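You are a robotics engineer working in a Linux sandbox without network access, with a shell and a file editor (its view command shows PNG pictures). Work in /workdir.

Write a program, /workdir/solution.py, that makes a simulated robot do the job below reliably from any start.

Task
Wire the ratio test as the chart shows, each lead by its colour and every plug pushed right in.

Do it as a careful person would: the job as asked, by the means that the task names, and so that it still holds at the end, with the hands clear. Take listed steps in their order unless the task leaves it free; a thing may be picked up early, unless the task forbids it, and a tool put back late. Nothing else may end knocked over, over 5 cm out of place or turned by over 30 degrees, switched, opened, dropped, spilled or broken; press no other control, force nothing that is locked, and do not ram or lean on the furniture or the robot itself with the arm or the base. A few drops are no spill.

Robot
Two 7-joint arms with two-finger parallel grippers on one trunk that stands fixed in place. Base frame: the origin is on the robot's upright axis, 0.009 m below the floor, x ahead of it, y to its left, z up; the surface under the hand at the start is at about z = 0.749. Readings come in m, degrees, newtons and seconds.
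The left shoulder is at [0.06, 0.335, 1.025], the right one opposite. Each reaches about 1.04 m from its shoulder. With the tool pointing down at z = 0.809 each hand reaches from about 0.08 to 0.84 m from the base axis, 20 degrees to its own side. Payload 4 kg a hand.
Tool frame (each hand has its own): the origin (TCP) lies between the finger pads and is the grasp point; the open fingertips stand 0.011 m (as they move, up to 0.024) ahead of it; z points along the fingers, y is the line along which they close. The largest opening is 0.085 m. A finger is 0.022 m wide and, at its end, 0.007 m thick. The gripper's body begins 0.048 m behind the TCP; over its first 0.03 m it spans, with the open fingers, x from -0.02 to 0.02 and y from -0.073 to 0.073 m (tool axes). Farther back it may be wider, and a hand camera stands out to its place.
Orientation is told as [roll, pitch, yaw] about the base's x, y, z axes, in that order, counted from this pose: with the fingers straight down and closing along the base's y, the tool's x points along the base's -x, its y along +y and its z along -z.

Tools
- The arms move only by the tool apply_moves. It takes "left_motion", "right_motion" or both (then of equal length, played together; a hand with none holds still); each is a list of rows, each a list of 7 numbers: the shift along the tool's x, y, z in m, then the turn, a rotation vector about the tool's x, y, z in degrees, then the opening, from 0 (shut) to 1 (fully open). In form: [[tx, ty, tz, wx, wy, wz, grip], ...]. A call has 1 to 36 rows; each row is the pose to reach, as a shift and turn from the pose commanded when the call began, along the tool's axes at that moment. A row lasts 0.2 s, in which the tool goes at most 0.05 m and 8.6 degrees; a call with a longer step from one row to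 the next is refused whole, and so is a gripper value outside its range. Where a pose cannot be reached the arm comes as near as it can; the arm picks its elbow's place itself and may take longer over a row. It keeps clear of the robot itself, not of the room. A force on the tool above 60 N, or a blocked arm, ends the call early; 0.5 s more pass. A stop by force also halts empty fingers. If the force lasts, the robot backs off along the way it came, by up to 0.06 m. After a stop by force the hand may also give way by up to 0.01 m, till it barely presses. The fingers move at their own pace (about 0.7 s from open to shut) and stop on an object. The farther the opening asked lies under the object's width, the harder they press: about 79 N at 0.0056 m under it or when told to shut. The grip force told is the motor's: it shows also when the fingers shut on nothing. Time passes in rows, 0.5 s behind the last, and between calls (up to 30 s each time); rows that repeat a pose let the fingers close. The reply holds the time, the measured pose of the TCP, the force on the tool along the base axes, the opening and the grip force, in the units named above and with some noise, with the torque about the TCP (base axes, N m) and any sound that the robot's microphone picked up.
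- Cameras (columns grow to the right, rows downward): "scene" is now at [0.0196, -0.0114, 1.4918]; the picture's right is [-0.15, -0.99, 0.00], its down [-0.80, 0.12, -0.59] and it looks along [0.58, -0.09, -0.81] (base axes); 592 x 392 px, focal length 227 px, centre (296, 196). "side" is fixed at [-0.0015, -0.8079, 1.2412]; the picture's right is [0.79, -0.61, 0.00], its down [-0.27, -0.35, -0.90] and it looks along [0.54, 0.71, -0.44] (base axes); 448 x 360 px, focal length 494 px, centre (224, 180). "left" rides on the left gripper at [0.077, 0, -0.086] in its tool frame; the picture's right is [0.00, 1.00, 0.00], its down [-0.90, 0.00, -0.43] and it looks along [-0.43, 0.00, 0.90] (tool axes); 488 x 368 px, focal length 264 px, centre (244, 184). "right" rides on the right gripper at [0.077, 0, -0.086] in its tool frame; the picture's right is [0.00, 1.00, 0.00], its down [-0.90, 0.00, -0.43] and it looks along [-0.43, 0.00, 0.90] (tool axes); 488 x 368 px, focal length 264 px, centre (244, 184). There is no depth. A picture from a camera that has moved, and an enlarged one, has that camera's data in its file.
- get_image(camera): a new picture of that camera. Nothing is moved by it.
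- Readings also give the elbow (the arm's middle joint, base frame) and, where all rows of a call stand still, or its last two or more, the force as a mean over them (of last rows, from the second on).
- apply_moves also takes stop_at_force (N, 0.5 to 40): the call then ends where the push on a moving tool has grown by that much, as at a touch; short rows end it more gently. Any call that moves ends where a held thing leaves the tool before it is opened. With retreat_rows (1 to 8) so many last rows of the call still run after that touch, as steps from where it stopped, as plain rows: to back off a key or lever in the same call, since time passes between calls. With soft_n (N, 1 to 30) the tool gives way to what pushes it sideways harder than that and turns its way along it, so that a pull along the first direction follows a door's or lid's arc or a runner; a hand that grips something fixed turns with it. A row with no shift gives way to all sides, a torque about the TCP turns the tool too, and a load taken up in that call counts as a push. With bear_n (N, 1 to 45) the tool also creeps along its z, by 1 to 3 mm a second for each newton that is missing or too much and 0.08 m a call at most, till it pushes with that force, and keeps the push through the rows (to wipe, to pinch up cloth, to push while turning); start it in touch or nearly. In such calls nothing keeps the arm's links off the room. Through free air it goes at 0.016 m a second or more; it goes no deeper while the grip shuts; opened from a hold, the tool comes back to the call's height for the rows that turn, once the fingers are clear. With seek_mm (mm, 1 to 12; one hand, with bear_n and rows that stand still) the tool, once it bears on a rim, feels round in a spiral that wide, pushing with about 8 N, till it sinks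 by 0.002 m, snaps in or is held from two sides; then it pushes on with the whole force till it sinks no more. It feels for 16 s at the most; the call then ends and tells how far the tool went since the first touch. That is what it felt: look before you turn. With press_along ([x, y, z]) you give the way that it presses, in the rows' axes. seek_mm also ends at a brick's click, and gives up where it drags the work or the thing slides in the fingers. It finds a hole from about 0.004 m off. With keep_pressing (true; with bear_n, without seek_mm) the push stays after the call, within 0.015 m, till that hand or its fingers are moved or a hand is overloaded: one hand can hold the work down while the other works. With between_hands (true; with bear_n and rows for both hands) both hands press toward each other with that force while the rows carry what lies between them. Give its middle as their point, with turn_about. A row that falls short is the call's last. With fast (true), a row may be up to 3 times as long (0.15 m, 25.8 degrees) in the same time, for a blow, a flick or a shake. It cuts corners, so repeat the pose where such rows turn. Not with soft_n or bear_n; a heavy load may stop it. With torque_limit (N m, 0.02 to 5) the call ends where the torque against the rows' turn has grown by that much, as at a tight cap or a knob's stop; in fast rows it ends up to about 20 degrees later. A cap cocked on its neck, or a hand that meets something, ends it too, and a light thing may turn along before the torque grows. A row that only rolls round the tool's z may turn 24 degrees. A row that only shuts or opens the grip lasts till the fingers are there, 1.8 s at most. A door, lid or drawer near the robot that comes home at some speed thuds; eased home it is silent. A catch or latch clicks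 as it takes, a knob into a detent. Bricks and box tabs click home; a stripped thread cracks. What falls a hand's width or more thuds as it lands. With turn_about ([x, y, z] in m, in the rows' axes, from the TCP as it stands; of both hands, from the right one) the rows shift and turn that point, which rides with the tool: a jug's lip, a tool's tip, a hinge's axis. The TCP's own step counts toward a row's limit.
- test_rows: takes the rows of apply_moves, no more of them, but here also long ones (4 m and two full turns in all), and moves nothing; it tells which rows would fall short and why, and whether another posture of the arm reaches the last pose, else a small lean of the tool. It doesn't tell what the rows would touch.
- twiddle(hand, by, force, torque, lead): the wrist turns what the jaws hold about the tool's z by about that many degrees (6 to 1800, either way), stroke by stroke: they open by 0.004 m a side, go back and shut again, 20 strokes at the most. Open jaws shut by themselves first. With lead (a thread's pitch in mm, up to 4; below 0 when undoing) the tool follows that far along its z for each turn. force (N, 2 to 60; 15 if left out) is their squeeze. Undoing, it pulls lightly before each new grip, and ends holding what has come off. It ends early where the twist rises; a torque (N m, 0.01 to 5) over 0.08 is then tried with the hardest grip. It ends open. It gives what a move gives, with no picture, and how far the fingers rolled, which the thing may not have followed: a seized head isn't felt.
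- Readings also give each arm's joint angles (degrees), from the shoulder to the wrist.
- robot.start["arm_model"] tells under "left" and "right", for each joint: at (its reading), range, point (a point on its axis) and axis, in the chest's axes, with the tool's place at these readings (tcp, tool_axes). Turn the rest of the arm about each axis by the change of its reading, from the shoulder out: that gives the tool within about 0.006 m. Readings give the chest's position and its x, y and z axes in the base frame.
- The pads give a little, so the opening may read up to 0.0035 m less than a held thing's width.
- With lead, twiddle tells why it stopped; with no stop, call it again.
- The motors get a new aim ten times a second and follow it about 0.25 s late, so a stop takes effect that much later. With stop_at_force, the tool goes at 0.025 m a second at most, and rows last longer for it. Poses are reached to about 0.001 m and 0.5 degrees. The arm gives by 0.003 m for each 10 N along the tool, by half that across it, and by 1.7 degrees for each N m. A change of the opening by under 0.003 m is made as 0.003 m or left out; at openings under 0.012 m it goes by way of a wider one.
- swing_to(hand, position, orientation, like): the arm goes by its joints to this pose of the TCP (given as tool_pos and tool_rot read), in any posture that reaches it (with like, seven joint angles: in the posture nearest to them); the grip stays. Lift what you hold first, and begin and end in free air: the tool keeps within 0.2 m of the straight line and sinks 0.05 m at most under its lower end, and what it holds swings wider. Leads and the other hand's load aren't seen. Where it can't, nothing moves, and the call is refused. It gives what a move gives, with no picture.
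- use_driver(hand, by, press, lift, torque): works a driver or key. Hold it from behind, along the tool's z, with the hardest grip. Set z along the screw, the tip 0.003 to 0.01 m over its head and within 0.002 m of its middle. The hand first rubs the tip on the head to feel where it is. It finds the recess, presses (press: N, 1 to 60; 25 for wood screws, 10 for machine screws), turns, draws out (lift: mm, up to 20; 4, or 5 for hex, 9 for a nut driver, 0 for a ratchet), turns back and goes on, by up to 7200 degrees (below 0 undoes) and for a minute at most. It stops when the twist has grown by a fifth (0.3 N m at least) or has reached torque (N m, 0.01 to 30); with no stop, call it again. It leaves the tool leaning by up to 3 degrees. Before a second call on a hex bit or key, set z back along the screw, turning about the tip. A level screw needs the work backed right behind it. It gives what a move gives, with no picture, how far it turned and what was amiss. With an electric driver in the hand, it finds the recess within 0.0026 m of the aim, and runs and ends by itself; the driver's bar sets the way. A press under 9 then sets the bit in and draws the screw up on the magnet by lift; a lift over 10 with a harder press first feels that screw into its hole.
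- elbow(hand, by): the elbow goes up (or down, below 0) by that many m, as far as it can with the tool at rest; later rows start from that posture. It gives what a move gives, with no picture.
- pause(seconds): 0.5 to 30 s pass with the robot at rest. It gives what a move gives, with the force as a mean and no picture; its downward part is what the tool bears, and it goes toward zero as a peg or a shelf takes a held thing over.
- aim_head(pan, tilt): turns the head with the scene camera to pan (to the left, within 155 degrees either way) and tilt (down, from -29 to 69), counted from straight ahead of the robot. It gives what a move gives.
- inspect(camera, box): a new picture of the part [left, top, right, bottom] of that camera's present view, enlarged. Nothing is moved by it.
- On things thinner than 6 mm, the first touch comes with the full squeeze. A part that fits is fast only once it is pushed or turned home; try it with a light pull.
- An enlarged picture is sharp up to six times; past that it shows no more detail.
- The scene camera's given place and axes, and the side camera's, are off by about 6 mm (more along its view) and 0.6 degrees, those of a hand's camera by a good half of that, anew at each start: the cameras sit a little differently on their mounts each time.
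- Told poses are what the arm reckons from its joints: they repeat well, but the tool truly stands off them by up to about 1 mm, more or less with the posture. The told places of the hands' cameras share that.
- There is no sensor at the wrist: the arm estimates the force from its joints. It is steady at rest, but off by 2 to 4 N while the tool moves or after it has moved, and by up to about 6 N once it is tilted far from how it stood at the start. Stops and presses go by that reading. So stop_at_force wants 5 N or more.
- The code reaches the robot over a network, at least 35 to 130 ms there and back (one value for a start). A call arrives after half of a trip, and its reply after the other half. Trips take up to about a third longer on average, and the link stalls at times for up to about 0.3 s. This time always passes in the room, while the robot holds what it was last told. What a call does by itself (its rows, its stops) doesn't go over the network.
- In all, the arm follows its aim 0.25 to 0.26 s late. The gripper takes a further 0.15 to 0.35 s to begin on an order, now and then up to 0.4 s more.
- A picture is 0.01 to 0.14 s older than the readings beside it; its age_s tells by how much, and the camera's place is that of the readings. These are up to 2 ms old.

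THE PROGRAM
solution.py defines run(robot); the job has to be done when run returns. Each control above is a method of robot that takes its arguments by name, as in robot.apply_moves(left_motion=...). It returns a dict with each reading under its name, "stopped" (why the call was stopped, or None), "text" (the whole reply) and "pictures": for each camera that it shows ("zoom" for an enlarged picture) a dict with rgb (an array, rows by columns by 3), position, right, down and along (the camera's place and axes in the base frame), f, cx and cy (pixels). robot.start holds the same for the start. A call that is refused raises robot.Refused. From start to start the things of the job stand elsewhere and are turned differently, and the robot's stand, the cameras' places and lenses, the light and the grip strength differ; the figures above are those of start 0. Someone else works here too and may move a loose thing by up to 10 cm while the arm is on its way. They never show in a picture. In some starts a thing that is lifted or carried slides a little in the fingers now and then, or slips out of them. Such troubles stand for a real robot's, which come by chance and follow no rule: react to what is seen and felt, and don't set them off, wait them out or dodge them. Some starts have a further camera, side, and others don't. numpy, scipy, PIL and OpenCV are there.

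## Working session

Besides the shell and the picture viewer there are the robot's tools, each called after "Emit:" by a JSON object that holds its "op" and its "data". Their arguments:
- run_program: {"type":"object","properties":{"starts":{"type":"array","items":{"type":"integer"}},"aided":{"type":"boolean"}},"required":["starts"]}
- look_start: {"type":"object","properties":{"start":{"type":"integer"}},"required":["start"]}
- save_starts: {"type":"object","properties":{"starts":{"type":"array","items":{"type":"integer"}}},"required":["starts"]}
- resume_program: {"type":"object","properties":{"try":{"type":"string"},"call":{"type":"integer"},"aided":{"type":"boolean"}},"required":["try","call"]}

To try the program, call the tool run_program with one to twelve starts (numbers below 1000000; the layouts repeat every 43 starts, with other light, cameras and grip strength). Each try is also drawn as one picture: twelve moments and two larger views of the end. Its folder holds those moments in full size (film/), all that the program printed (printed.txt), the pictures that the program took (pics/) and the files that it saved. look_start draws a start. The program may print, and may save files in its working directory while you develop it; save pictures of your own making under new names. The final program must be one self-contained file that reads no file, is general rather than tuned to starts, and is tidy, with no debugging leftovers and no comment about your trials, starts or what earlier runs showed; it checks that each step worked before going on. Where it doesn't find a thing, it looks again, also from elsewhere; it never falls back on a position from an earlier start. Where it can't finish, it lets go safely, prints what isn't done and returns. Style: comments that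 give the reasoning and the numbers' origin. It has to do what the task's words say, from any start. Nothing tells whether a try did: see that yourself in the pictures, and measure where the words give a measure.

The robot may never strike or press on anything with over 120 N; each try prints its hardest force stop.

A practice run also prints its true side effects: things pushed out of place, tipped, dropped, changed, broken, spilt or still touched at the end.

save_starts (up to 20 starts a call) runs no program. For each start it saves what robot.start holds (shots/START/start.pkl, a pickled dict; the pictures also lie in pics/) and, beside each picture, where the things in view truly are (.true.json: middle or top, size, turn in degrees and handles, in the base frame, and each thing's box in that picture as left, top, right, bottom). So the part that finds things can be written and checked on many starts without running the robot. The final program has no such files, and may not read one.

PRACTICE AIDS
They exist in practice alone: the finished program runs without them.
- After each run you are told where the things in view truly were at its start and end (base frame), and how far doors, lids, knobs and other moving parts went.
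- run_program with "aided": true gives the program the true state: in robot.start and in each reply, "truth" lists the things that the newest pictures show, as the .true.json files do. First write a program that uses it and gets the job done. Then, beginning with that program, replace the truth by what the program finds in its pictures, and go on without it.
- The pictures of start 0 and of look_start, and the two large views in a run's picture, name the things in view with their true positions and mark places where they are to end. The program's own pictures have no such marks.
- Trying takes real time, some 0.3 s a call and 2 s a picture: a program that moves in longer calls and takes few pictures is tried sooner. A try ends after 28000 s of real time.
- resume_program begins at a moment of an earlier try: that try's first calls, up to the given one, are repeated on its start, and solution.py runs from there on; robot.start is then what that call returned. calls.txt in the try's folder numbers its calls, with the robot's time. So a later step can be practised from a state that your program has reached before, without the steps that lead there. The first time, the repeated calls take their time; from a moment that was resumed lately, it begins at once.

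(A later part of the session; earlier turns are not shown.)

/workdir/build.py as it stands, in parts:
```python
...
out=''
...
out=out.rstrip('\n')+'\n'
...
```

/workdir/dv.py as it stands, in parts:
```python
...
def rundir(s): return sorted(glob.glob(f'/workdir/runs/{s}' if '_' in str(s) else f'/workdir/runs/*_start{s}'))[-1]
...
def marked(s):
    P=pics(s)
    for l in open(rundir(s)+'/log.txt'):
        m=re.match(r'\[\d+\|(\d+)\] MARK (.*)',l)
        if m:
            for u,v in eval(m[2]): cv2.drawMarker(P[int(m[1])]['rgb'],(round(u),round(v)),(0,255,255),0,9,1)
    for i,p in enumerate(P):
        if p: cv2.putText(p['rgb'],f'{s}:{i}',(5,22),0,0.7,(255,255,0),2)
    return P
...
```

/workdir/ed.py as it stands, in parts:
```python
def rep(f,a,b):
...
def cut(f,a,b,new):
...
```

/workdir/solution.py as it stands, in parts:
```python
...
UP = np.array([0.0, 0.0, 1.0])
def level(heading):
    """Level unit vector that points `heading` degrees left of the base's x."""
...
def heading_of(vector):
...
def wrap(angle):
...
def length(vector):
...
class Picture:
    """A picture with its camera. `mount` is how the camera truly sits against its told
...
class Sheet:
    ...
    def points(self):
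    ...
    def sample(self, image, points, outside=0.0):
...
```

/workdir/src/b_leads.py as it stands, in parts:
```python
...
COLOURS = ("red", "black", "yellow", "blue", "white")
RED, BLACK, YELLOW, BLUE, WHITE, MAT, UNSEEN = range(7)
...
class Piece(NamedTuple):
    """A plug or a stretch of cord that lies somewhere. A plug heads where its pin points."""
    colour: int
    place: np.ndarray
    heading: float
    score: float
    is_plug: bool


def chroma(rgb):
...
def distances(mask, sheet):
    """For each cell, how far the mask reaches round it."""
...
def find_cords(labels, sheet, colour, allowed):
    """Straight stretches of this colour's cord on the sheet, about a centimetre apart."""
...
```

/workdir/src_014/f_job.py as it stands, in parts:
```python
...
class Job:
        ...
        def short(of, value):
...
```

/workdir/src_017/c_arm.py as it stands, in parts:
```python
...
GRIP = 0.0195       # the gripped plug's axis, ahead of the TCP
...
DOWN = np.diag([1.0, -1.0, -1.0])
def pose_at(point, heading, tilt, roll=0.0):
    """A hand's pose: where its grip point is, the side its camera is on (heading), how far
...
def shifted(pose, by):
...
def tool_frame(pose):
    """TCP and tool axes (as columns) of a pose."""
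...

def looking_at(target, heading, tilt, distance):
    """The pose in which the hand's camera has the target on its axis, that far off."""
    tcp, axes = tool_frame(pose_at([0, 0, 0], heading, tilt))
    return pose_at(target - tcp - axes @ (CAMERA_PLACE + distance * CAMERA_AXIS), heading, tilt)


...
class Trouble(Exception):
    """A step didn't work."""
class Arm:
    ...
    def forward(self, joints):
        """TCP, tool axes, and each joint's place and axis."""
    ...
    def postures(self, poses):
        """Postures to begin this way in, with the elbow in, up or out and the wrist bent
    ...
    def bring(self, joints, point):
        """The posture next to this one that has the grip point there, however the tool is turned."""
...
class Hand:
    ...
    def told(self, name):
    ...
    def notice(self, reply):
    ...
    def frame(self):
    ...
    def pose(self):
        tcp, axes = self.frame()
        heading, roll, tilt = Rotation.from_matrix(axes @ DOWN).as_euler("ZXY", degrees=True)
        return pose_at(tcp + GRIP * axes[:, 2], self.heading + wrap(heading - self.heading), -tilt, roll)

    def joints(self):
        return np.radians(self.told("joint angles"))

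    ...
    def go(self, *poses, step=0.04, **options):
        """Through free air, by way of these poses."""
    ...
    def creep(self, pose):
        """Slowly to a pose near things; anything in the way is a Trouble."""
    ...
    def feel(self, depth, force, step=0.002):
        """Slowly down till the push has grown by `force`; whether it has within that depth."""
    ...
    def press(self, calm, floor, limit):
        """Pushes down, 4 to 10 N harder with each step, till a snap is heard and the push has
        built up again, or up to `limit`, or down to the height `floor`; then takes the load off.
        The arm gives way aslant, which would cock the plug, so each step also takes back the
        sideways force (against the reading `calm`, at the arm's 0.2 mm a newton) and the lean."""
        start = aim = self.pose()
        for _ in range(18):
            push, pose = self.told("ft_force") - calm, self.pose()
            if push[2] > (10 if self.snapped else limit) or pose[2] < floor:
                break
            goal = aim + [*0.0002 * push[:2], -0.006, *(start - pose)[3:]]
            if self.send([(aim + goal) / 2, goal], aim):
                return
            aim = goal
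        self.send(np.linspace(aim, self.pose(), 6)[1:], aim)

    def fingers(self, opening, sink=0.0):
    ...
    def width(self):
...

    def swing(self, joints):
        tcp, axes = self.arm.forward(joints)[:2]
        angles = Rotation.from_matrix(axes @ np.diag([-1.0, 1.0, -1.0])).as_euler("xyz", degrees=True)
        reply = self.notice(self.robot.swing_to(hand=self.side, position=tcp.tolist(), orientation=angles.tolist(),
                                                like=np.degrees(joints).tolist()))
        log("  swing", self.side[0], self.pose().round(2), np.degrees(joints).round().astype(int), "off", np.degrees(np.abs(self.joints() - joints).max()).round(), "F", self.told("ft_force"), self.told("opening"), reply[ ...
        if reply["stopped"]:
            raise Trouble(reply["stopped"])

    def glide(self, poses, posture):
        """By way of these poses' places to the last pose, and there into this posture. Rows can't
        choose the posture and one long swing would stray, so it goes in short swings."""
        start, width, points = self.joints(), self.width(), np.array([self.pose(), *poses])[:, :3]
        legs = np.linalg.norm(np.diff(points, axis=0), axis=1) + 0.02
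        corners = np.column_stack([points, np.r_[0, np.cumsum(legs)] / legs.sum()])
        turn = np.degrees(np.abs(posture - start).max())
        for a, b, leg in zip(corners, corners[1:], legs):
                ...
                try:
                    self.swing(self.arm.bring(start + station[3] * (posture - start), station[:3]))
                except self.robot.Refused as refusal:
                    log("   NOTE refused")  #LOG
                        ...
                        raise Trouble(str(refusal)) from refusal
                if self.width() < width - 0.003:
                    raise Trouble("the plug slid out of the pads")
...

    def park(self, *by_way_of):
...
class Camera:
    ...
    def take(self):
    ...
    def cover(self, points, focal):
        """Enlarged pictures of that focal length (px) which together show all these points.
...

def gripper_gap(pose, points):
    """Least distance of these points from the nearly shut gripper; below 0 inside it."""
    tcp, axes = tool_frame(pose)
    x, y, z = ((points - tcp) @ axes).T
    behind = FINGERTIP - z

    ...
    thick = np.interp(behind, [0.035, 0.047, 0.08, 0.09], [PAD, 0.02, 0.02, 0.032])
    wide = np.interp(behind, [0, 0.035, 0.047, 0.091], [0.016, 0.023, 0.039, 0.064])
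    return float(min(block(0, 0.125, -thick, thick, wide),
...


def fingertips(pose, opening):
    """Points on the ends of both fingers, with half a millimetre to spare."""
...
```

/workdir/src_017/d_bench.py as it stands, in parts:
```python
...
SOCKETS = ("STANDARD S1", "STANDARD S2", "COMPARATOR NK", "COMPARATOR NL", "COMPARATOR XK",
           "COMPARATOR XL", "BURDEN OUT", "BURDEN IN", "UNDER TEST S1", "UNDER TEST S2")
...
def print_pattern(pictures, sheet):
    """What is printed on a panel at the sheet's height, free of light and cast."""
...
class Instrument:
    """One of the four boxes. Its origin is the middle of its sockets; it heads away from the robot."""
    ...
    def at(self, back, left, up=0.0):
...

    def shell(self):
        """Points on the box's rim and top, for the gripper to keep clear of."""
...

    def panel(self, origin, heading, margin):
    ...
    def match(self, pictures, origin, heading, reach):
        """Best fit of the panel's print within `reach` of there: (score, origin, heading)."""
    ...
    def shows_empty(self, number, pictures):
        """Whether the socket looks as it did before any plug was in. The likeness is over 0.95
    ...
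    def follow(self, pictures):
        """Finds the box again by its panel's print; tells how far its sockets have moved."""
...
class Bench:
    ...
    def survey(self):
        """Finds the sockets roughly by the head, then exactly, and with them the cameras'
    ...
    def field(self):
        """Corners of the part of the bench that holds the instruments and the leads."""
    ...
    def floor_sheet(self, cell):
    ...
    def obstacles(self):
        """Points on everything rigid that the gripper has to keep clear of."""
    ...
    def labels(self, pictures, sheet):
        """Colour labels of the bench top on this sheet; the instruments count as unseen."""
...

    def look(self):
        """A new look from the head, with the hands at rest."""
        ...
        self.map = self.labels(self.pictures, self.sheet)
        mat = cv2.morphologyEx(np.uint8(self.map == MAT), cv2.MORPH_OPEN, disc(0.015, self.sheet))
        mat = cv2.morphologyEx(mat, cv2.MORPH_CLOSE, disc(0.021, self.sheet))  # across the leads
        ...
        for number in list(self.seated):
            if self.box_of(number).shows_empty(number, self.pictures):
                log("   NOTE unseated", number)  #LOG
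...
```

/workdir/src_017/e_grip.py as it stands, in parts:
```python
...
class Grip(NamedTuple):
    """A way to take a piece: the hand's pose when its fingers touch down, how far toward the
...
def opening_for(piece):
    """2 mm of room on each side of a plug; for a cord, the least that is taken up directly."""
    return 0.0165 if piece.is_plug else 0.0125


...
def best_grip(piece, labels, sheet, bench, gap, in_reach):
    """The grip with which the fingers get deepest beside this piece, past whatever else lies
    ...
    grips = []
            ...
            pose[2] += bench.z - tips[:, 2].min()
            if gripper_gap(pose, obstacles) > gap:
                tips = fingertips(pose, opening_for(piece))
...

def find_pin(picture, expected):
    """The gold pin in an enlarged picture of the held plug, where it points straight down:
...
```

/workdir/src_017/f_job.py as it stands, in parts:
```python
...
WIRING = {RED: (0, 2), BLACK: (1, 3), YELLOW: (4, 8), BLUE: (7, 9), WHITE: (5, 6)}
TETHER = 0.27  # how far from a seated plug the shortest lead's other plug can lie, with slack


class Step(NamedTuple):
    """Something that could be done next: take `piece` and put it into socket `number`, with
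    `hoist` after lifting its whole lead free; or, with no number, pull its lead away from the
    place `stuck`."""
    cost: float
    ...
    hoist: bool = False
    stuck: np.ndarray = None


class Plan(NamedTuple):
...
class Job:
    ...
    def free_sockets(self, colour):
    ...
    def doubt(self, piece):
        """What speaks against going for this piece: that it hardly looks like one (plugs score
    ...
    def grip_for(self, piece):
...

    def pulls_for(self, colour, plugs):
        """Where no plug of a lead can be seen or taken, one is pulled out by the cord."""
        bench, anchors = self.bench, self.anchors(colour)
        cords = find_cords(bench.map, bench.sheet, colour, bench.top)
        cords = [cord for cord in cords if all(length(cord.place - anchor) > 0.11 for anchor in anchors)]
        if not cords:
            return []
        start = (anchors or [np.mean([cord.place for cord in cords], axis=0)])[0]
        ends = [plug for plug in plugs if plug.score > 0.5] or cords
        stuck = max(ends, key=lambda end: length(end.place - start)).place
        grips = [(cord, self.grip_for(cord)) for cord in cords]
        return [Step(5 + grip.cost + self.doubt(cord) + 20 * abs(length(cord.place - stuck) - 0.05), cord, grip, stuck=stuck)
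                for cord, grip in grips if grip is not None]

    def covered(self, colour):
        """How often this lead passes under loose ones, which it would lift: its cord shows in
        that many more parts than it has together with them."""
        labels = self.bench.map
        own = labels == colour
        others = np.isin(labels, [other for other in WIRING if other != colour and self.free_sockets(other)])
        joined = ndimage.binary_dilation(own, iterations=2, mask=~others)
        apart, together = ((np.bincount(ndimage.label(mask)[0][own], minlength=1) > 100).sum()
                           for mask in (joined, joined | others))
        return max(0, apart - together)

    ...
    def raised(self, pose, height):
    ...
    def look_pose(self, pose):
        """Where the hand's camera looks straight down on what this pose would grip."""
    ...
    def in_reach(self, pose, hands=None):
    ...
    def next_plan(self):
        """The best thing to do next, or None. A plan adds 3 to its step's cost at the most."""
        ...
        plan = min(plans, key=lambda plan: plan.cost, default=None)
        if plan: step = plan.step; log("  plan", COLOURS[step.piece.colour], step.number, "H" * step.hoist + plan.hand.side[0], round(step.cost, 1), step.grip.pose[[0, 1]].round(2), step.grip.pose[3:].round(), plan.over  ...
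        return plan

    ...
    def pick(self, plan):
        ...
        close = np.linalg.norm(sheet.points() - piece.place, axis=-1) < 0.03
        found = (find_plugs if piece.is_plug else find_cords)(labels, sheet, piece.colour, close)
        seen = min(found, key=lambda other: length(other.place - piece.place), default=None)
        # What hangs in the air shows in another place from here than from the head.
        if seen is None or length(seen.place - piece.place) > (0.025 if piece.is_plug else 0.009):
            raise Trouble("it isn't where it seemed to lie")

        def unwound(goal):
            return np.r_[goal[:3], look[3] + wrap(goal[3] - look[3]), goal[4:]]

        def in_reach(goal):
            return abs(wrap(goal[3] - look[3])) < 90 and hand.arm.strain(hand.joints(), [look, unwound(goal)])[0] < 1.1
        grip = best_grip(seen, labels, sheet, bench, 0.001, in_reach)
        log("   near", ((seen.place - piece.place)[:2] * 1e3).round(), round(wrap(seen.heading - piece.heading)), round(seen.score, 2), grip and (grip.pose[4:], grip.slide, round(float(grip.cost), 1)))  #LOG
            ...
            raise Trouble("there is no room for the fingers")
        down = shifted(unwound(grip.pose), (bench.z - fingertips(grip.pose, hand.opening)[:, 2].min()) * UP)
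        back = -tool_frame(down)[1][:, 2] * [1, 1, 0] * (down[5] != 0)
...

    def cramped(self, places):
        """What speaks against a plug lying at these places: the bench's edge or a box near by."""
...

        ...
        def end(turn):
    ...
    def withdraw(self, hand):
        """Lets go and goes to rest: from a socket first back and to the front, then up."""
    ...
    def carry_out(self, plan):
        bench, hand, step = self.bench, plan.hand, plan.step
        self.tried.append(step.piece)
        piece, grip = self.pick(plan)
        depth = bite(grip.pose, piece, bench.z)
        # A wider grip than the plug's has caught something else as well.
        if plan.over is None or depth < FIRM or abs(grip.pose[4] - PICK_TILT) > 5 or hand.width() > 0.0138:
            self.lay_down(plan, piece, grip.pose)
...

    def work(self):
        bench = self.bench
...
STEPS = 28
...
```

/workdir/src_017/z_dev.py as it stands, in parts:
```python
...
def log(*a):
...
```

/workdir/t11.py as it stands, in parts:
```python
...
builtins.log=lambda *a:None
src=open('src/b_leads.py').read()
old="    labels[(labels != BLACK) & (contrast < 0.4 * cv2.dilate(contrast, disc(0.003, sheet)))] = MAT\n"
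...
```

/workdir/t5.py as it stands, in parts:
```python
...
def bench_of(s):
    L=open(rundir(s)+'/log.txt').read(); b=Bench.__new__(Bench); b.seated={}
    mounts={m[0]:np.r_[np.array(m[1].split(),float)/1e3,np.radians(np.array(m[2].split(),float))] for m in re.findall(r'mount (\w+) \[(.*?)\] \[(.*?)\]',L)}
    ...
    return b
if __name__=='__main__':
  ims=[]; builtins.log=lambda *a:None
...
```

View /workdir/v/a.png

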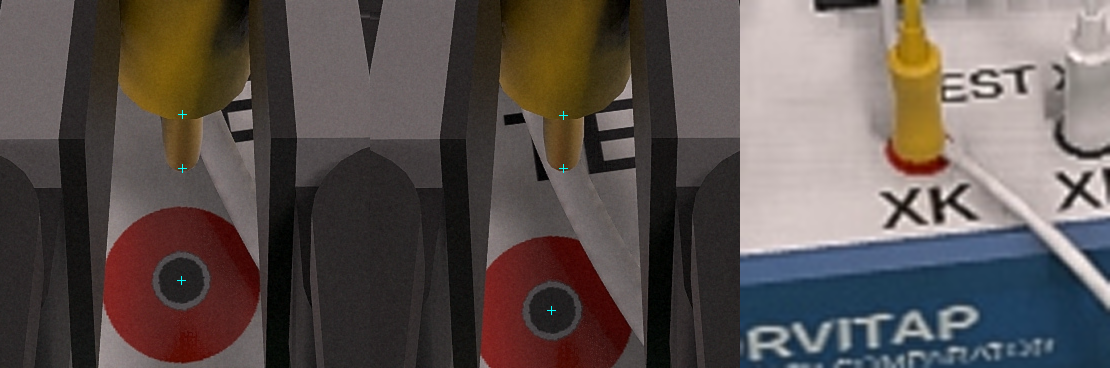

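```bash
cd /workdir && cat build.py; cat src/a_geo.py
```

```text
import sys,glob,re
final='final' in sys.argv
out=''
for f in sorted(glob.glob('/workdir/src/[a-y]_*.py')):
    t=''.join(l for l in open(f) if '#DEV' not in l and not(final and '#LOG' in l))
    out+=t.strip('\n')+'\n\n\n'
out=out.rstrip('\n')+'\n'
if not final: out+=open('/workdir/src/z_dev.py').read()+'\n'+'\n'.join(a for a in sys.argv[1:])+'\n'
open('/workdir/solution.py','w').write(out); compile(out,'s','exec'); print(len(out.split('\n')),'lines')
import itertools
from typing import NamedTuple

import cv2
import numpy as np
from scipy import ndimage, optimize
from scipy.spatial.transform import Rotation

UP = np.array([0.0, 0.0, 1.0])


def level(heading):
    """Level unit vector that points `heading` degrees left of the base's x."""
    return np.array([np.cos(np.radians(heading)), np.sin(np.radians(heading)), 0.0])


def heading_of(vector):
    return float(np.degrees(np.arctan2(vector[1], vector[0])))


def wrap(angle):
    return (angle + 180.0) % 360.0 - 180.0


def length(vector):
    return float(np.linalg.norm(vector))


def short(wanted, value):
    """By how much the value falls short of what is wanted."""
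    return np.maximum(0.0, wanted - value)


class Picture:
    """A picture with its camera. `mount` is how the camera truly sits against its told
    place: a shift (m) and a rotation vector (rad) in the camera's own axes."""

    def __init__(self, data, mount):
        self.data = data
        self.rgb, self.f = data["rgb"], data["f"]
        self.centre = np.array([data["cx"], data["cy"]]) - 0.5  # told from the pixel's corner
        told = np.column_stack([data["right"], data["down"], data["along"]])
        self.position = data["position"] + told @ mount[:3]
        self.axes = told @ cv2.Rodrigues(mount[3:])[0]

    def project(self, points):
        local = (np.asarray(points) - self.position) @ self.axes
        return self.centre + self.f * local[..., :2] / np.maximum(local[..., 2:], 1e-3)

    def ray(self, pixel):
        direction = self.axes @ np.r_[(np.asarray(pixel) - self.centre) / self.f, 1.0]
        return direction / length(direction)

    def on_level(self, pixel, z):
        ray = self.ray(pixel)
        return self.position + ray * (z - self.position[2]) / ray[2]


class Sheet:
    """A level grid on which pictures are redrawn true to scale, as if seen from above.
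    Its rows run against `heading` and its columns to the right of it."""

    def __init__(self, middle, heading, depth, width, cell):
        self.middle, self.heading, self.cell = np.array(middle, float), heading, cell
        self.shape = (2 * round(depth / cell / 2) + 1, 2 * round(width / cell / 2) + 1)
        self.half = (np.array(self.shape) - 1) / 2
        self.axes = np.array([level(heading + 180), level(heading - 90)])

    def point(self, cells):
        return self.middle + ((np.asarray(cells) - self.half) * self.cell) @ self.axes

    def cells(self, points):
        return (np.asarray(points) - self.middle) @ self.axes.T / self.cell + self.half

    def points(self):
        return self.point(np.moveaxis(np.indices(self.shape), 0, -1))

    def draw(self, picture, image=None):
        """The picture (or an image derived from it) on this sheet, and where it was seen."""
        image = np.float32(picture.rgb if image is None else image)
        pixels = np.float32(picture.project(self.points()))
        seen = np.all((pixels >= 0) & (pixels <= np.array(image.shape[1::-1]) - 1), axis=-1)
        drawn = cv2.remap(image, pixels, None, cv2.INTER_LINEAR, borderMode=cv2.BORDER_REPLICATE)
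        return drawn, seen

    def sample(self, image, points, outside=0.0):
        where = np.moveaxis(self.cells(points), -1, 0)
        return ndimage.map_coordinates(image, where, order=1, cval=outside, output=np.float32)


def peaks(score, floor, apart):
    """Cells of the local maxima over `floor`, strongest first."""
    window = np.ones((2 * int(apart) + 1,) * 2, np.uint8)
    found = np.argwhere((score >= cv2.dilate(score, window)) & (score > floor))
    return sorted(found, key=lambda cell: -score[tuple(cell)])


def ring_means(image, cell, inner, outer, sectors):
    """For every cell, the image's mean in each sector of a ring round it."""
    reach = int(outer / cell + 1)
    y, x = np.mgrid[-reach:reach + 1, -reach:reach + 1]
    radius = np.hypot(x, y)
    ring = np.clip(radius - inner / cell + 0.5, 0, 1) * np.clip(outer / cell - radius + 0.5, 0, 1)
    sector = (np.arctan2(y, x) / (2 * np.pi) * sectors).round() % sectors
    kernels = [ring * (sector == k) for k in range(sectors)]
    return np.array([cv2.filter2D(image, -1, np.float32(k / k.sum())) for k in kernels])


DISC = 0.00825


def disc_centre(picture, near):
    """Middle of the socket disc that lies within 1.5 mm of `near`, from a circle fitted
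    to its rim; parts of the rim that something hides fall out of the fit."""
    spokes = np.array([level(angle) for angle in range(0, 360, 6)])
    radii = DISC + np.linspace(-0.0025, 0.0025, 51)
    pixels = picture.project(near + spokes[:, None] * radii[:, None])
    green = ndimage.map_coordinates(np.float32(picture.rgb[..., 1]), pixels[..., ::-1].T, order=1).T
    rise = ndimage.gaussian_filter1d(green, 3, order=1, mode="nearest")
    rim = spokes[:, :2] * radii[rise.argmax(axis=1), None]
    fit = optimize.least_squares(lambda c: np.linalg.norm(rim - c[:2], axis=1) - c[2],
                                 [0, 0, DISC], loss="cauchy", f_scale=0.0002, x_scale=0.001, gtol=1e-12)
    return near + [*fit.x[:2], 0], fit.x[2]


def find_discs(picture, sheet):
    """Socket discs on the sheet as (place, is red). Both kinds are dark in the green
    channel and have white panel all round."""
    drawn, seen = sheet.draw(picture)
    green = np.log(drawn[..., 1] + 15)
    inside = ring_means(green, sheet.cell, 0.004, 0.007, 8).max(axis=0)
    outside = ring_means(green, sheet.cell, 0.0095, 0.0115, 8).min(axis=0)
    redness = np.log(drawn[..., 0] + 15) - green
    red = (ring_means(redness, sheet.cell, 0.004, 0.007, 1)
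           - ring_means(redness, sheet.cell, 0.0095, 0.0115, 1))[0]
    seen = ndimage.minimum_filter(seen, int(0.024 / sheet.cell))
    score = (outside - inside) * seen
    return [(sheet.point(cell), red[tuple(cell)] > 0.4)
            for cell in peaks(score, 0.55, 0.008 / sheet.cell)]
```

```bash
cd /workdir && python3 - <<'E'
from ed import *
rep('b_leads.py','''A plug heads where its pin points."""''','''A plug heads where its pin points;
    a cord that is `aloft` hangs over the mat."""''')
rep('b_leads.py',"    is_plug: bool\n","    is_plug: bool\n    aloft: bool = False\n")

rep('c_arm.py','''def looking_at(''','''def pose_of(tcp, axes, near):
    """The pose with this TCP and these tool axes whose heading is within half a turn of `near`."""
    heading, roll, tilt = Rotation.from_matrix(axes @ DOWN).as_euler("ZXY", degrees=True)
    return pose_at(tcp + GRIP * axes[:, 2], near + wrap(heading - near), -tilt, roll)


def looking_at(''')
cut('c_arm.py','''        tcp, axes = self.frame()
        heading, roll, tilt''','''    def joints(self)''','''        return pose_of(*self.frame(), self.heading)

''')
cut('c_arm.py','''    def swing(self, joints):''','''        log("  swing"''','''    def swing(self, joints):
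        """Into this posture; where the robot finds no swing for that, by rows to the same pose."""
        tcp, axes = self.arm.forward(joints)[:2]
        angles = Rotation.from_matrix(axes @ np.diag([-1.0, 1.0, -1.0])).as_euler("xyz", degrees=True)
        try:
            reply = self.notice(self.robot.swing_to(hand=self.side, position=tcp.tolist(), orientation=angles.tolist(),
                                                    like=np.degrees(joints).tolist()))
        except self.robot.Refused:
            import sys; log("   NOTE refused"); log("   why", sys.exc_info()[1], np.degrees(joints).round(), tcp.round(2))  #LOG
            self.go(pose_of(tcp, axes, self.pose()[3]))
            return
''')
cut('c_arm.py','''                try:
                    self.swing(self.arm.bring''','''                if self.width() < width''','''                self.swing(self.arm.bring(start + station[3] * (posture - start), station[:3]))
''')
cut('c_arm.py','def gripper_gap(','    tcp, axes = tool_frame(pose)\n    x, y, z = ((points','''def gripper_gap(pose, points, opening=0.0165):
    """Least distance of these points from the nearly shut gripper; below 0 inside it."""
''')
rep('c_arm.py',"[0.016, 0.023, 0.039, 0.064])","np.r_[opening / 2 + np.array([0.0078, 0.015, 0.031]), 0.061 + opening / 6])")
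rep('c_arm.py','''        start = aim = self.pose()
        for _ in range(18):
            push, pose = self.told("ft_force") - calm, self.pose()
            if push[2] > (10 if self.snapped else limit) or pose[2] < floor:
                break
''','''        start = aim = self.pose()
        for _ in range(18):
            push, pose = self.told("ft_force") - calm, self.pose()
            if self.snapped:
                limit = min(limit, max(10, push[2] + 3), 36)
            if push[2] > limit or pose[2] < floor:
                break
''')
rep('c_arm.py',"till a snap is heard and the push has\n        built up again,","till a snap is heard and the push has\n        grown again,")

rep('d_bench.py','''    def shell(self):''','''    def away(self, point):
        """The level way to this point from the nearest place on the box."""
        back, left = ((point - self.origin) @ level(self.heading + turn) for turn in (0, 90))
        nearest = self.at(np.clip(back, -self.front, self.back), np.clip(left, -self.width / 2, self.width / 2))
        return (point - nearest) * [1, 1, 0]

    def shell(self):''')

rep('e_grip.py','''    """2 mm of room on each side of a plug; for a cord, the least that is taken up directly."""
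    return 0.0165 if piece.is_plug else 0.0125''','''    """2 mm of room on each side of a plug. For a cord, the least that is taken up directly,
    or more where it hangs at an unknown height and so isn't quite where it shows."""
    return 0.0165 if piece.is_plug else 0.022 if piece.aloft else 0.0125''')
rep('e_grip.py',"if gripper_gap(pose, obstacles) > gap:","if gripper_gap(pose, obstacles, opening_for(piece)) > gap:")
rep('e_grip.py','''def find_pin(''','''def rake_for(piece, bench, in_reach):
    """The pose in which the shut fingers stand on the mat between a box and a piece that lies
    too near it to be gripped, or None. Leaning 30 degrees from the box, they and their
    linkage need 13 mm of room."""
    away = min((box.away(piece.place) for box in bench.instruments), key=length)
    if length(away) > 0.06:
        return None
    way = level(heading_of(away))
    for room, side in itertools.product((0.0155, 0.019, 0.023), (1, -1)):
        behind = min(0.014, length(away) - room)
        pose = pose_at(piece.place, heading_of(way) + 90 * side, 0, 30 * side)
        tips = fingertips(pose, 0)
        pose = shifted(pose, (bench.z - tips[:, 2].min()) * UP - (behind + ((tips - piece.place) @ way).max()) * way)
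        if gripper_gap(pose, bench.obstacles(), 0) > 0.001 and in_reach(pose):
            return Grip(pose, 0.0, 300 * short(0.008, behind))
    return None


def find_pin(''')

rep('f_job.py','''pull its lead away from the
    place `stuck`."""''','''pull its lead away from the
    place `stuck`, or `rake` it away from a box."""''')
rep('f_job.py',"    stuck: np.ndarray = None\n","    stuck: np.ndarray = None\n    rake: bool = False\n")
cut('f_job.py','    def pulls_for(','    def covered(','''    def pulls_for(self, colour, plugs):
        """Where no plug of a lead can be seen or taken, one is pulled out by the cord, or raked out."""
        bench, anchors = self.bench, self.anchors(colour)
        # Only what lies before the sockets: cords that show farther back arch high over the boxes.
        before = (bench.sheet.points() - bench.middle) @ level(bench.heading) < 0.03
        cords = find_cords(bench.map, bench.sheet, colour, bench.top & before)
        plugs = [plug for plug in plugs if plug.score > 0.5]
        if not cords + plugs:
            return []
        start = (anchors or [np.mean([piece.place for piece in cords + plugs], axis=0)])[0]
        stuck = max(plugs or cords, key=lambda end: length(end.place - start)).place
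        steps = []
        for piece in cords + plugs:
            # Near its seated plug a cord is still on its way down.
            cost = (self.doubt(piece) + 20 * abs(length(piece.place - stuck) - 0.04)
                    + sum(150 * short(0.12, length(piece.place - anchor)) for anchor in anchors))
            grip, rake = None if piece.is_plug else self.grip_for(piece), rake_for(piece, bench, self.in_reach)
            if grip is not None:
                steps.append(Step(5 + cost + grip.cost, piece, grip, stuck=stuck))
            if rake is not None:
                steps.append(Step(7 + cost + rake.cost, piece, rake, rake=True))
        return steps

''')
rep('f_job.py','"H" * step.hoist + plan','"H" * step.hoist + "R" * step.rake + plan')
cut('f_job.py','        found = (find_plugs if piece.is_plug','        def unwound','''        found = (find_plugs if piece.is_plug else find_cords)(labels, sheet, piece.colour, close)
        # What hangs in the air shows in another place from here than from the head.
        astray = distances(bench.map != piece.colour, bench.sheet)
        found = [other._replace(aloft=bench.sheet.sample(astray, [other.place])[0] > 0.004)
                 for other in found if length(other.place - piece.place) < 0.03]
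        if not found:
            raise Trouble("it isn't where it seemed to lie")

''')
cut('f_job.py','        grip = best_grip(seen,','        down = shifted(unwound','''        options = [(other, best_grip(other, labels, sheet, bench, 0.001, in_reach)) for other in found]
        options = [(grip.cost + 3 * other.aloft + 50 * short(0.6, other.score) + 100 * length(other.place - piece.place),
                    other, grip) for other, grip in options if grip is not None]
        if not options:
            raise Trouble("there is no room for the fingers")
        _, seen, grip = min(options, key=lambda option: option[0])
        log("   near", ((seen.place - piece.place)[:2] * 1e3).round(), round(wrap(seen.heading - piece.heading)), round(seen.score, 2), grip and (grip.pose[4:], grip.slide, round(float(grip.cost), 1)))  #LOG
        if seen.aloft: log("   NOTE aloft")  #LOG
        hand.opening = opening_for(seen)
''')
rep('f_job.py','''    def cramped(self''','''    def rake(self, plan):
        """Sets the shut fingers down behind the piece and draws them 9 cm away from the box. They
        may come to stand on the piece, so they feel down again once they have rolled off it."""
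        hand, pose = plan.hand, plan.step.grip.pose
        way = level(heading_of(-tool_frame(pose)[1][:, 2]))
        look = self.look_pose(pose)
        hand.glide([self.raised(look, 0.24), look], plan.start)
        hand.fingers(0.0)
        hand.go(shifted(pose, 0.08 * UP + 0.01 * way), shifted(pose, 0.05 * UP + 0.004 * way), step=0.015)
        hand.creep(shifted(pose, 0.02 * UP))
        for distance in (0.012, 0.078):
            if not hand.feel(0.033, 6, step=0.003):
                raise Trouble("the fingers didn't find the mat")
            log("   NOTE rake", round((hand.pose()[2] - pose[2]) * 1e3, 1))  #LOG
            hand.go(shifted(hand.pose(), distance * way), step=0.005, stop_at_force=14)
        hand.go(shifted(hand.pose(), 0.03 * UP - 0.008 * way), step=0.01)

    def cramped(self''')
rep('f_job.py','''        self.tried.append(step.piece)
''','''        self.tried.append(step.piece)
        if step.rake:
            self.rake(plan)
            return
''')
cut('f_job.py','    def work(self):',None,'''    def clear_off(self, hand):
        """Brings the hand to rest; where something stops it on its way, from there again."""
        for _ in range(4):
            try:
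                return self.withdraw(hand)
            except (Trouble, self.robot.Refused):
                import sys; log("TROUBLE withdraw", sys.exc_info()[1])  #LOG
                hand.fingers(0.03)  # a cord may be caught between them
        raise Trouble(f"the {hand.side} hand doesn't get clear")

    def find_instruments(self):
        """Surveys the bench; if the sockets aren't all seen or were moved meanwhile, again,
        with the head turned another way."""
        for aim in (None, (0, 54), (15, 48), (-15, 60)):
            try:
                for hand in self.hands:
                    hand.park()
                if aim:
                    self.bench.aim(*aim)
                return self.bench.survey()
            except (Trouble, self.robot.Refused) as trouble:
                log("TROUBLE survey", trouble)  #LOG
                reason = str(trouble)
        raise Trouble(reason)

    def work(self):
        bench = self.bench
        if not resumed(self):  #LOG
         self.find_instruments()  #LOG
        if 0:  #LOG
         pass  #LOG
        for _ in range(STEPS):
            bench.look()
            if len(bench.seated) == len(SOCKETS):
                print("steps", _)  #LOG
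                return
            plan = self.next_plan()
            if plan is None:
                bench.look(by_hands=True)
                plan = self.next_plan()
            if plan is None:
                raise Trouble("no loose plug or cord is in sight and in reach")
            try:
                self.carry_out(plan)
            except (Trouble, self.robot.Refused):
                import sys; log("TROUBLE", sys.exc_info()[1])  #LOG
                pass  # the next look shows what is left to do, and this piece counts as tried
            self.clear_off(plan.hand)
        raise Trouble("too many steps went wrong")


def run(robot):
    job = Job(robot)
    try:
        job.work()
    except (Trouble, robot.Refused) as trouble:
        missing = [f"{COLOURS[colour]} in {SOCKETS[number]}" for colour in WIRING for number in job.free_sockets(colour)]
        print(f"Stopped: {trouble}. Not plugged in: {', '.join(missing) or 'nothing'}.")
''')
rep('f_job.py','''        if not resumed(self):  #LOG
         self.find_instruments()  #LOG
        if 0:  #LOG
         pass  #LOG
''','''        self.find_instruments()
''')
rep('f_job.py',"with slack\n","with slack\nSTEPS = 50     # five for each plug; one or two are usual\n")

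cut('d_bench.py','    def look(self):','        mat = cv2.morphologyEx(np.uint8(self.map == MAT)','''    def from_above(self, hand, out):
        """This hand's picture of its half of the bench, from over the boxes' fronts. It shows
        what the boxes hide from the head. The lower part, with the fingers, is cut off."""
        pose = looking_at(self.middle - 0.11 * level(self.heading) + 0.19 * out * level(self.heading + 90), self.heading, 10, 0.28)
        for _, posture, _ in hand.arm.postures([pose]):
            hand.glide([pose], posture)
            hand.go(hand.pose())
            picture = hand.camera.take()
            hand.park()
            picture.rgb = picture.rgb[:int(picture.centre[1] + 0.09 * picture.f)]
            return [picture]
        return []

    def look(self, by_hands=False):
        """A new look from the head, with the hands at rest; `by_hands`, through their cameras too."""
        above = [picture for hand, out in zip(self.hands, (1, -1)) if by_hands for picture in self.from_above(hand, out)]
        pictures = self.head.cover(self.field(), 900)
        for box in self.instruments:
            box.follow(pictures)
        self.sheet = self.floor_sheet(0.001)
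        self.map = self.labels(above + pictures, self.sheet)
''')
rep('d_bench.py',"shows_empty(number, self.pictures)","shows_empty(number, pictures)")
E
cat >> src/z_dev.py <<'E'
def resume_from(blobs):
    import base64, zlib
    def restore(job):
        b = job.bench
        for h in job.hands: h.camera.take() if 0 else None
        S = min(pickle.loads(zlib.decompress(base64.b64decode(blobs))), key=lambda s: abs(s["t"] - job.robot.start["time_s"]))
        b.instruments = []
        for d in S["boxes"]:
            box = Instrument.__new__(Instrument); box.__dict__.update({k: np.array(v, np.float32 if k == "pattern" else float) if k in ("pattern", "origin") else v for k, v in d.items()}); b.instruments.append(box)
        b.scale, b.z, b.middle, b.heading, b.seated = S["scale"], S["z"], np.array(S["middle"]), S["heading"], S["seated"]
        for c in (b.head, *(h.camera for h in job.hands)): c.mount = np.array(S["mounts"][c.name])
    Job.find_instruments = restore
    init = Job.__init__
    def init2(job, robot):
        pics = {}
        for c in ("scene", "left", "right"): pics.update(robot.get_image(camera=c)["pictures"])
        robot.start = {**robot.start, **robot.pause(seconds=0.5), "pictures": pics}
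        init(job, robot)
    Job.__init__ = init2
E
cat > rs.py <<'E'
# rs.py RUN:STEP ... : build a dev solution that resumes before that step's look; prints the call numbers
from t5 import *
import base64,zlib,subprocess
builtins.log=lambda *a:None
def state(s,step):
    b=bench_of(s); P=pics(s); L=open(rundir(s)+'/log.txt').read().split('\n')
    i=[int(re.match(r'\[\d+\|(\d+)',l)[1]) for l in L if ' scale ' in l][0]
    pic=[Picture(P[j],b.mounts['scene']) for j in range(i-5,i+1) if P[j]['camera']=='scene' and P[j]['f']>600]
    for box in b.instruments: box.pattern=print_pattern(pic,box.panel(box.origin,box.heading,0))
    looks=[k for k,l in enumerate(L) if 'follow (0, 1)' in l]; k=looks[step]; seated={}
    for l in L[:k]:
        m=re.search(r'plan (\w+) (\w+)',l)
        if m: c,n=m[1],m[2]
        if re.search(r'home \S+ True',l): seated[int(n)]=COLOURS.index(c)
    last=[l for l in L[:k] if ' swing ' in l or ' mv ' in l][-1]
    b.seated=seated; b.pic=int(re.match(r'\[\d+\|(\d+)',L[k])[1]); b.P=P
    return b,int(re.match(r'\[(\d+)',last)[1]),float(last.split()[-1])
def job_at(s,step):
    b,_,_=state(s,step)
    class R: start=pickle.load(open('shots/0/start.pkl','rb')); Refused=KeyError
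    job=Job(R); b.robot,b.hands,b.head=R,job.hands,job.bench.head; job.bench=b
    I=[]; j=b.pic
    while b.P[j]['camera']=='scene' and b.P[j]['f']>600 and j>b.pic-6: I.insert(0,j); j-=1
    b.head.cover=lambda *a:[Picture(b.P[j],b.mounts['scene']) for j in I]; b.look()
    return job
if __name__=='__main__':
    S=[]
    for a in sys.argv[1:]:
        s,step=a.split(':'); b,call,t=state(s,int(step)); print(rundir(s),'call',call,t,b.seated)
        S.append(dict(t=t,scale=b.scale,z=b.z,middle=b.middle.tolist(),heading=b.heading,seated=b.seated,mounts={k:v.tolist() for k,v in b.mounts.items()},
          boxes=[{k:(v.round(4).tolist() if isinstance(v,np.ndarray) else {n:float(o) for n,o in v.items()} if k=='offsets' else v if k=='numbers' else float(v)) for k,v in box.__dict__.items()} for box in b.instruments]))
    subprocess.run(['python3','build.py'])
    open('solution.py','a').write('resume_from(%r)\n'%base64.b64encode(zlib.compress(pickle.dumps(S,2))).decode())
E
python3 - <<'E'
from rs import *
import time
for s,k in ((6,-1),(7,-1),(11,13),(11,15),(9,6),(7,4)):
    builtins.log=lambda *a:None
    j=job_at(s,k); builtins.log=lambda *a:print(*a) if 'plan' in a[0] else None; t=time.time(); j.next_plan(); print(s,round(time.time()-t,1))
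E
python3 rs.py 6:-1 7:-1; tail -7 runs/017_start6/calls.txt
```

```text
  plan white None Rl -14.3 [ 0.61 -0.07] [267.   0.  30.] False
6 0.5
  plan yellow None Rl -14.2 [0.6  0.26] [-246.    0.  -30.] False
7 0.9
  plan yellow 4 r -17.1 [ 0.54 -0.28] [-145.    0.    0.] 14
11 0.2
  plan yellow 4 r -22.0 [ 0.56 -0.37] [224. -15.   0.] 14
11 0.2
  plan red None Rl -12.5 [0.55 0.06] [265.   0.  30.] False
9 1.0
  plan black None r -12.7 [0.3  0.33] [98.  0.  0.] False
7 1.8
1680 lines
/workdir/runs/017_start6 call 466 723.0 {2: 0, 7: 3, 9: 3, 3: 1, 1: 1, 0: 0, 5: 4, 4: 2, 8: 2}
/workdir/runs/017_start7 call 604 909.6 {2: 0, 0: 0, 1: 1, 6: 4, 5: 4, 3: 1, 4: 2, 9: 3, 7: 3}
462 713.3 s swing_to
463 717.5 s swing_to
464 719.1 s swing_to
465 721.2 s swing_to
466 723.0 s swing_to
467 723.0 s inspect
468 723.2 s inspect
```

Emit:
{"op": "resume_program", "data": {"try": "017_start6", "call": 466}}

```text
start 6: the program ran to its end; ended at 899 s after 121 calls; force stops 0; side effects: none; picture: runs/018_start6/film.png
truly, at the start (base frame, m): red lead middle [0.485, 0.039, 0.74]; red plug middle [0.469, 0.261, 0.744], turned 1.0 degrees; red plug middle [0.48, -0.181, 0.744], turned -16.0 degrees; black lead middle [0.374, 0.031, 0.738]; black plug middle [0.366, 0.214, 0.744], turned 139.0 degrees; black plug middle [0.422, -0.167, 0.744], turned -5.0 degrees; yellow lead middle [0.508, 0.023, 0.74]; yellow plug middle [0.507, 0.264, 0.744], turned 0.0 degrees; yellow plug middle [0.529, -0.218, 0.744], turned 5.0 degrees; blue lead middle [0.412, 0.079, 0.74]; blue plug middle [0.383, 0.302, 0.744], turned 10.0 degrees; blue plug middle [0.443, -0.145, 0.744], turned 5.0 degrees; white lead middle [0.529, 0.076, 0.74]; white plug middle [0.535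, 0.274, 0.744], turned -2.0 degrees; white plug middle [0.59, -0.114, 0.744], turned 31.0 degrees; burden box middle [0.682, -0.088, 0.772], turned -93.0 degrees
truly, at the end (base frame, m): red lead middle [0.633, 0.213, 0.845]; red plug middle [0.617, 0.317, 0.83], turned 98.0 degrees; red plug middle [0.621, 0.168, 0.82], turned -140.0 degrees; black lead middle [0.686, 0.234, 0.864]; black plug middle [0.621, 0.276, 0.83], turned 40.0 degrees; black plug middle [0.629, 0.127, 0.821], turned -147.0 degrees; yellow lead middle [0.701, -0.057, 0.865]; yellow plug middle [0.641, 0.066, 0.82], turned 17.0 degrees; yellow plug middle [0.635, -0.197, 0.83], turned -118.0 degrees; blue lead middle [0.648, -0.186, 0.841]; blue plug middle [0.655, -0.108, 0.82], turned -4.0 degrees; blue plug middle [0.638, -0.239, 0.83], turned -122.0 degrees; white lead middle [0.668, 0.02, 0.847]; white plug middle [0.65, 0.025, 0.82], turned -10.0 degrees; white plug middle [0.657, -0.066, 0.82], turned 21.0 degrees; rating plate middle [0.608, 0.789, 0.755], turned -87.0 degrees
steps 3
```

Emit:
{"op": "resume_program", "data": {"try": "017_start7", "call": 604}}

```text
start 7: the program ran to its end; ended at 3267 s after 1378 calls; force stops 5, the hardest at 82 N; side effects: ww standard tipped; ww bridge was pushed out of place; ww standard was pushed out of place; picture: runs/019_start7/film.png
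truly, at the start (base frame, m): red lead middle [0.493, -0.034, 0.743]; red plug middle [0.416, 0.177, 0.75], turned 153.0 degrees; red plug middle [0.547, -0.254, 0.746], turned 13.0 degrees; black lead middle [0.45, 0.066, 0.742]; black plug middle [0.444, 0.292, 0.746], turned 1.0 degrees; black plug middle [0.456, -0.159, 0.746], turned 1.0 degrees; yellow lead middle [0.573, 0.027, 0.742]; yellow plug middle [0.563, 0.272, 0.746], turned 2.0 degrees; yellow plug middle [0.583, -0.219, 0.746], turned 2.0 degrees; blue lead middle [0.421, 0.1, 0.743]; blue plug middle [0.317, 0.285, 0.746], turned 27.0 degrees; blue plug middle [0.492, -0.11, 0.746], turned 15.0 degrees; white lead middle [0.539, 0.026, 0.743]; white plug middle [0.55, 0.216, 0.746], turned -177.0 degrees; white plug middle [0.621, -0.143, 0.746], turned 35.0 degrees; comparator middle [0.648, 0.125, 0.775], turned -86.0 degrees
truly, at the end (base frame, m): red lead middle [0.547, 0.194, 0.818]; red plug middle [0.667, 0.178, 0.816], turned -2.0 degrees; red plug middle [0.468, 0.209, 0.818], turned -61.0 degrees; black lead middle [0.559, 0.179, 0.824]; black plug middle [0.667, 0.178, 0.777], turned -2.0 degrees; black plug middle [0.547, 0.241, 0.818], turned 143.0 degrees; yellow lead middle [0.642, 0.023, 0.846]; yellow plug middle [0.566, 0.206, 0.819], turned -115.0 degrees; blue lead middle [0.715, -0.202, 0.843]; blue plug middle [0.695, -0.092, 0.818], turned -153.0 degrees; blue plug middle [0.695, -0.217, 0.827], turned 154.0 degrees; white lead middle [0.588, -0.104, 0.779]; white plug middle [0.571, -0.162, 0.746], turned 142.0 degrees; white plug middle [0.679, -0.055, 0.818], turned -137.0 degrees; rating plate middle [0.508, 0.802, 0.759], turned -79.0 degrees; parts block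 middle [0.498, 0.854, 0.749], turned -79.0 degrees
Stopped: too many steps went wrong. Not plugged in: white in COMPARATOR XL.
```

```bash
cd /workdir && python3 sm.py 6:0:3 7:0:12 | cut -c1-260; grep "follow" runs/019_start7/log.txt | awk '{ if ($0 !~ /\[0. 0. 0.\] 0/) print }' | head -8 | cut -c1-100
```

```text
== 018_start6 3
0 8|7 yellow 8 r -21.2 [0.53 -0.2] [76 -15 -4.] -4 n[1 0] 1 0.79 t-1.3/122 h[-1,2,-2] @0.4 h[0,3,-3] sunk 10.8 home 17.0!
1 52|14 white None Rl -14.1 [0.61 -0.07] [267 0 30.] False rake -2.5 rake -2.3
2 74|18 white 6 r -20.0 [0.49 -0.09] [66 -15 0.] -3 n[0 -1] 0 0.79 t-0.5/122 h[-2,2,-2] @0.6 h[-1,3,-2] sunk 7.9 home 17.2!
== 019_start7 50
0 8|7 blue 7 r -17.8 [0.66 -0.31] [32 0 0.] 16 n[1 -1] 1 0.82 t0.2/112 lay [-0.03 -0.06 0. ]
1 30|12 blue 7 r -20.0 [0.63 -0.37] [38 -15 0.] 16 n[0 -0] -2 0.77 t-0.1/117 h[0,2,-5] @1.1 h[2,3,-5] sunk 5.1 home 16.1!
2 75|19 white 5 r -13.0 [0.63 -0.18] [91 0 -24.] 12 n[-0 1] 0 0.74 t0.3/104 lay [-0.06 -0.01 0. ] !!the held thing left the tool
3 96|24 yellow None Rl -14.2 [0.6 0.26] [-246 0 -30.] False rake 17.8 rake 18.4 !!the force on the tool change
4 121|28 yellow None Rl -8.2 [0.57 0.19] [-86 0 30.] False rake 1.9 rake 2.1
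5 142|32 yellow 8 l -11.4 [0.55 0.24] [243 0 12.] -20 n[1 -0] 1 0.55 t-0.7/117 stopped (left hand): the arm was blocked; the commanded pose is now the measured one !!stopped (left hand): the for
6 168|37 white None Rl 23.3 [0.55 0.18] [-86 0 30.] False !!the left hand didn't get whe
7 182|41 yellow None Rl -3.8 [0.57 0.2] [-86 0 30.] False !!the force on the tool passed
8 196|45 yellow None Rl -6.6 [0.56 0.16] [-86 0 30.] False !!the force on the tool change
9 212|49 yellow None Rl -0.2 [0.57 0.13] [-86 0 30.] False rake -1.9 rake -1.8
10 234|53 yellow None l 0.0 [0.48 0.16] [256 0 0.] False !!it isn't where it seemed to 
11 247|58 yellow None l 1.8 [0.48 0.12] [305 0 0.] False n[4 -10] 29 1.0 t-0.1/016 lay [-0.01 -0.09 0. ]
[168|37]    follow (0, 1) -0.01 0.27 [-84.6 -70.8   0. ] -30.0
[168|37]    follow (2, 3, 4, 5) 0.1 0.16 [ 80.2 -12.7   0. ] -3.0
[168|37]    follow (6, 7) -0.07 0.72 [  7.7 -10.9   0. ] 6.5
[182|41]    follow (0, 1) -0.01 0.24 [-124.3  -84.     0. ] -31.5
[182|41]    follow (2, 3, 4, 5) -0.02 0.16 [ 80.2 -12.7   0. ] -3.5
[196|45]    follow (0, 1) -0.0 0.25 [-100.2  -53.7    0. ] -21.0
[196|45]    follow (2, 3, 4, 5) 0.02 0.2 [-34.1  68.5   0. ] -3.0
[212|49]    follow (0, 1) -0.0 0.25 [-101.2  -53.7    0. ] -21.0
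```

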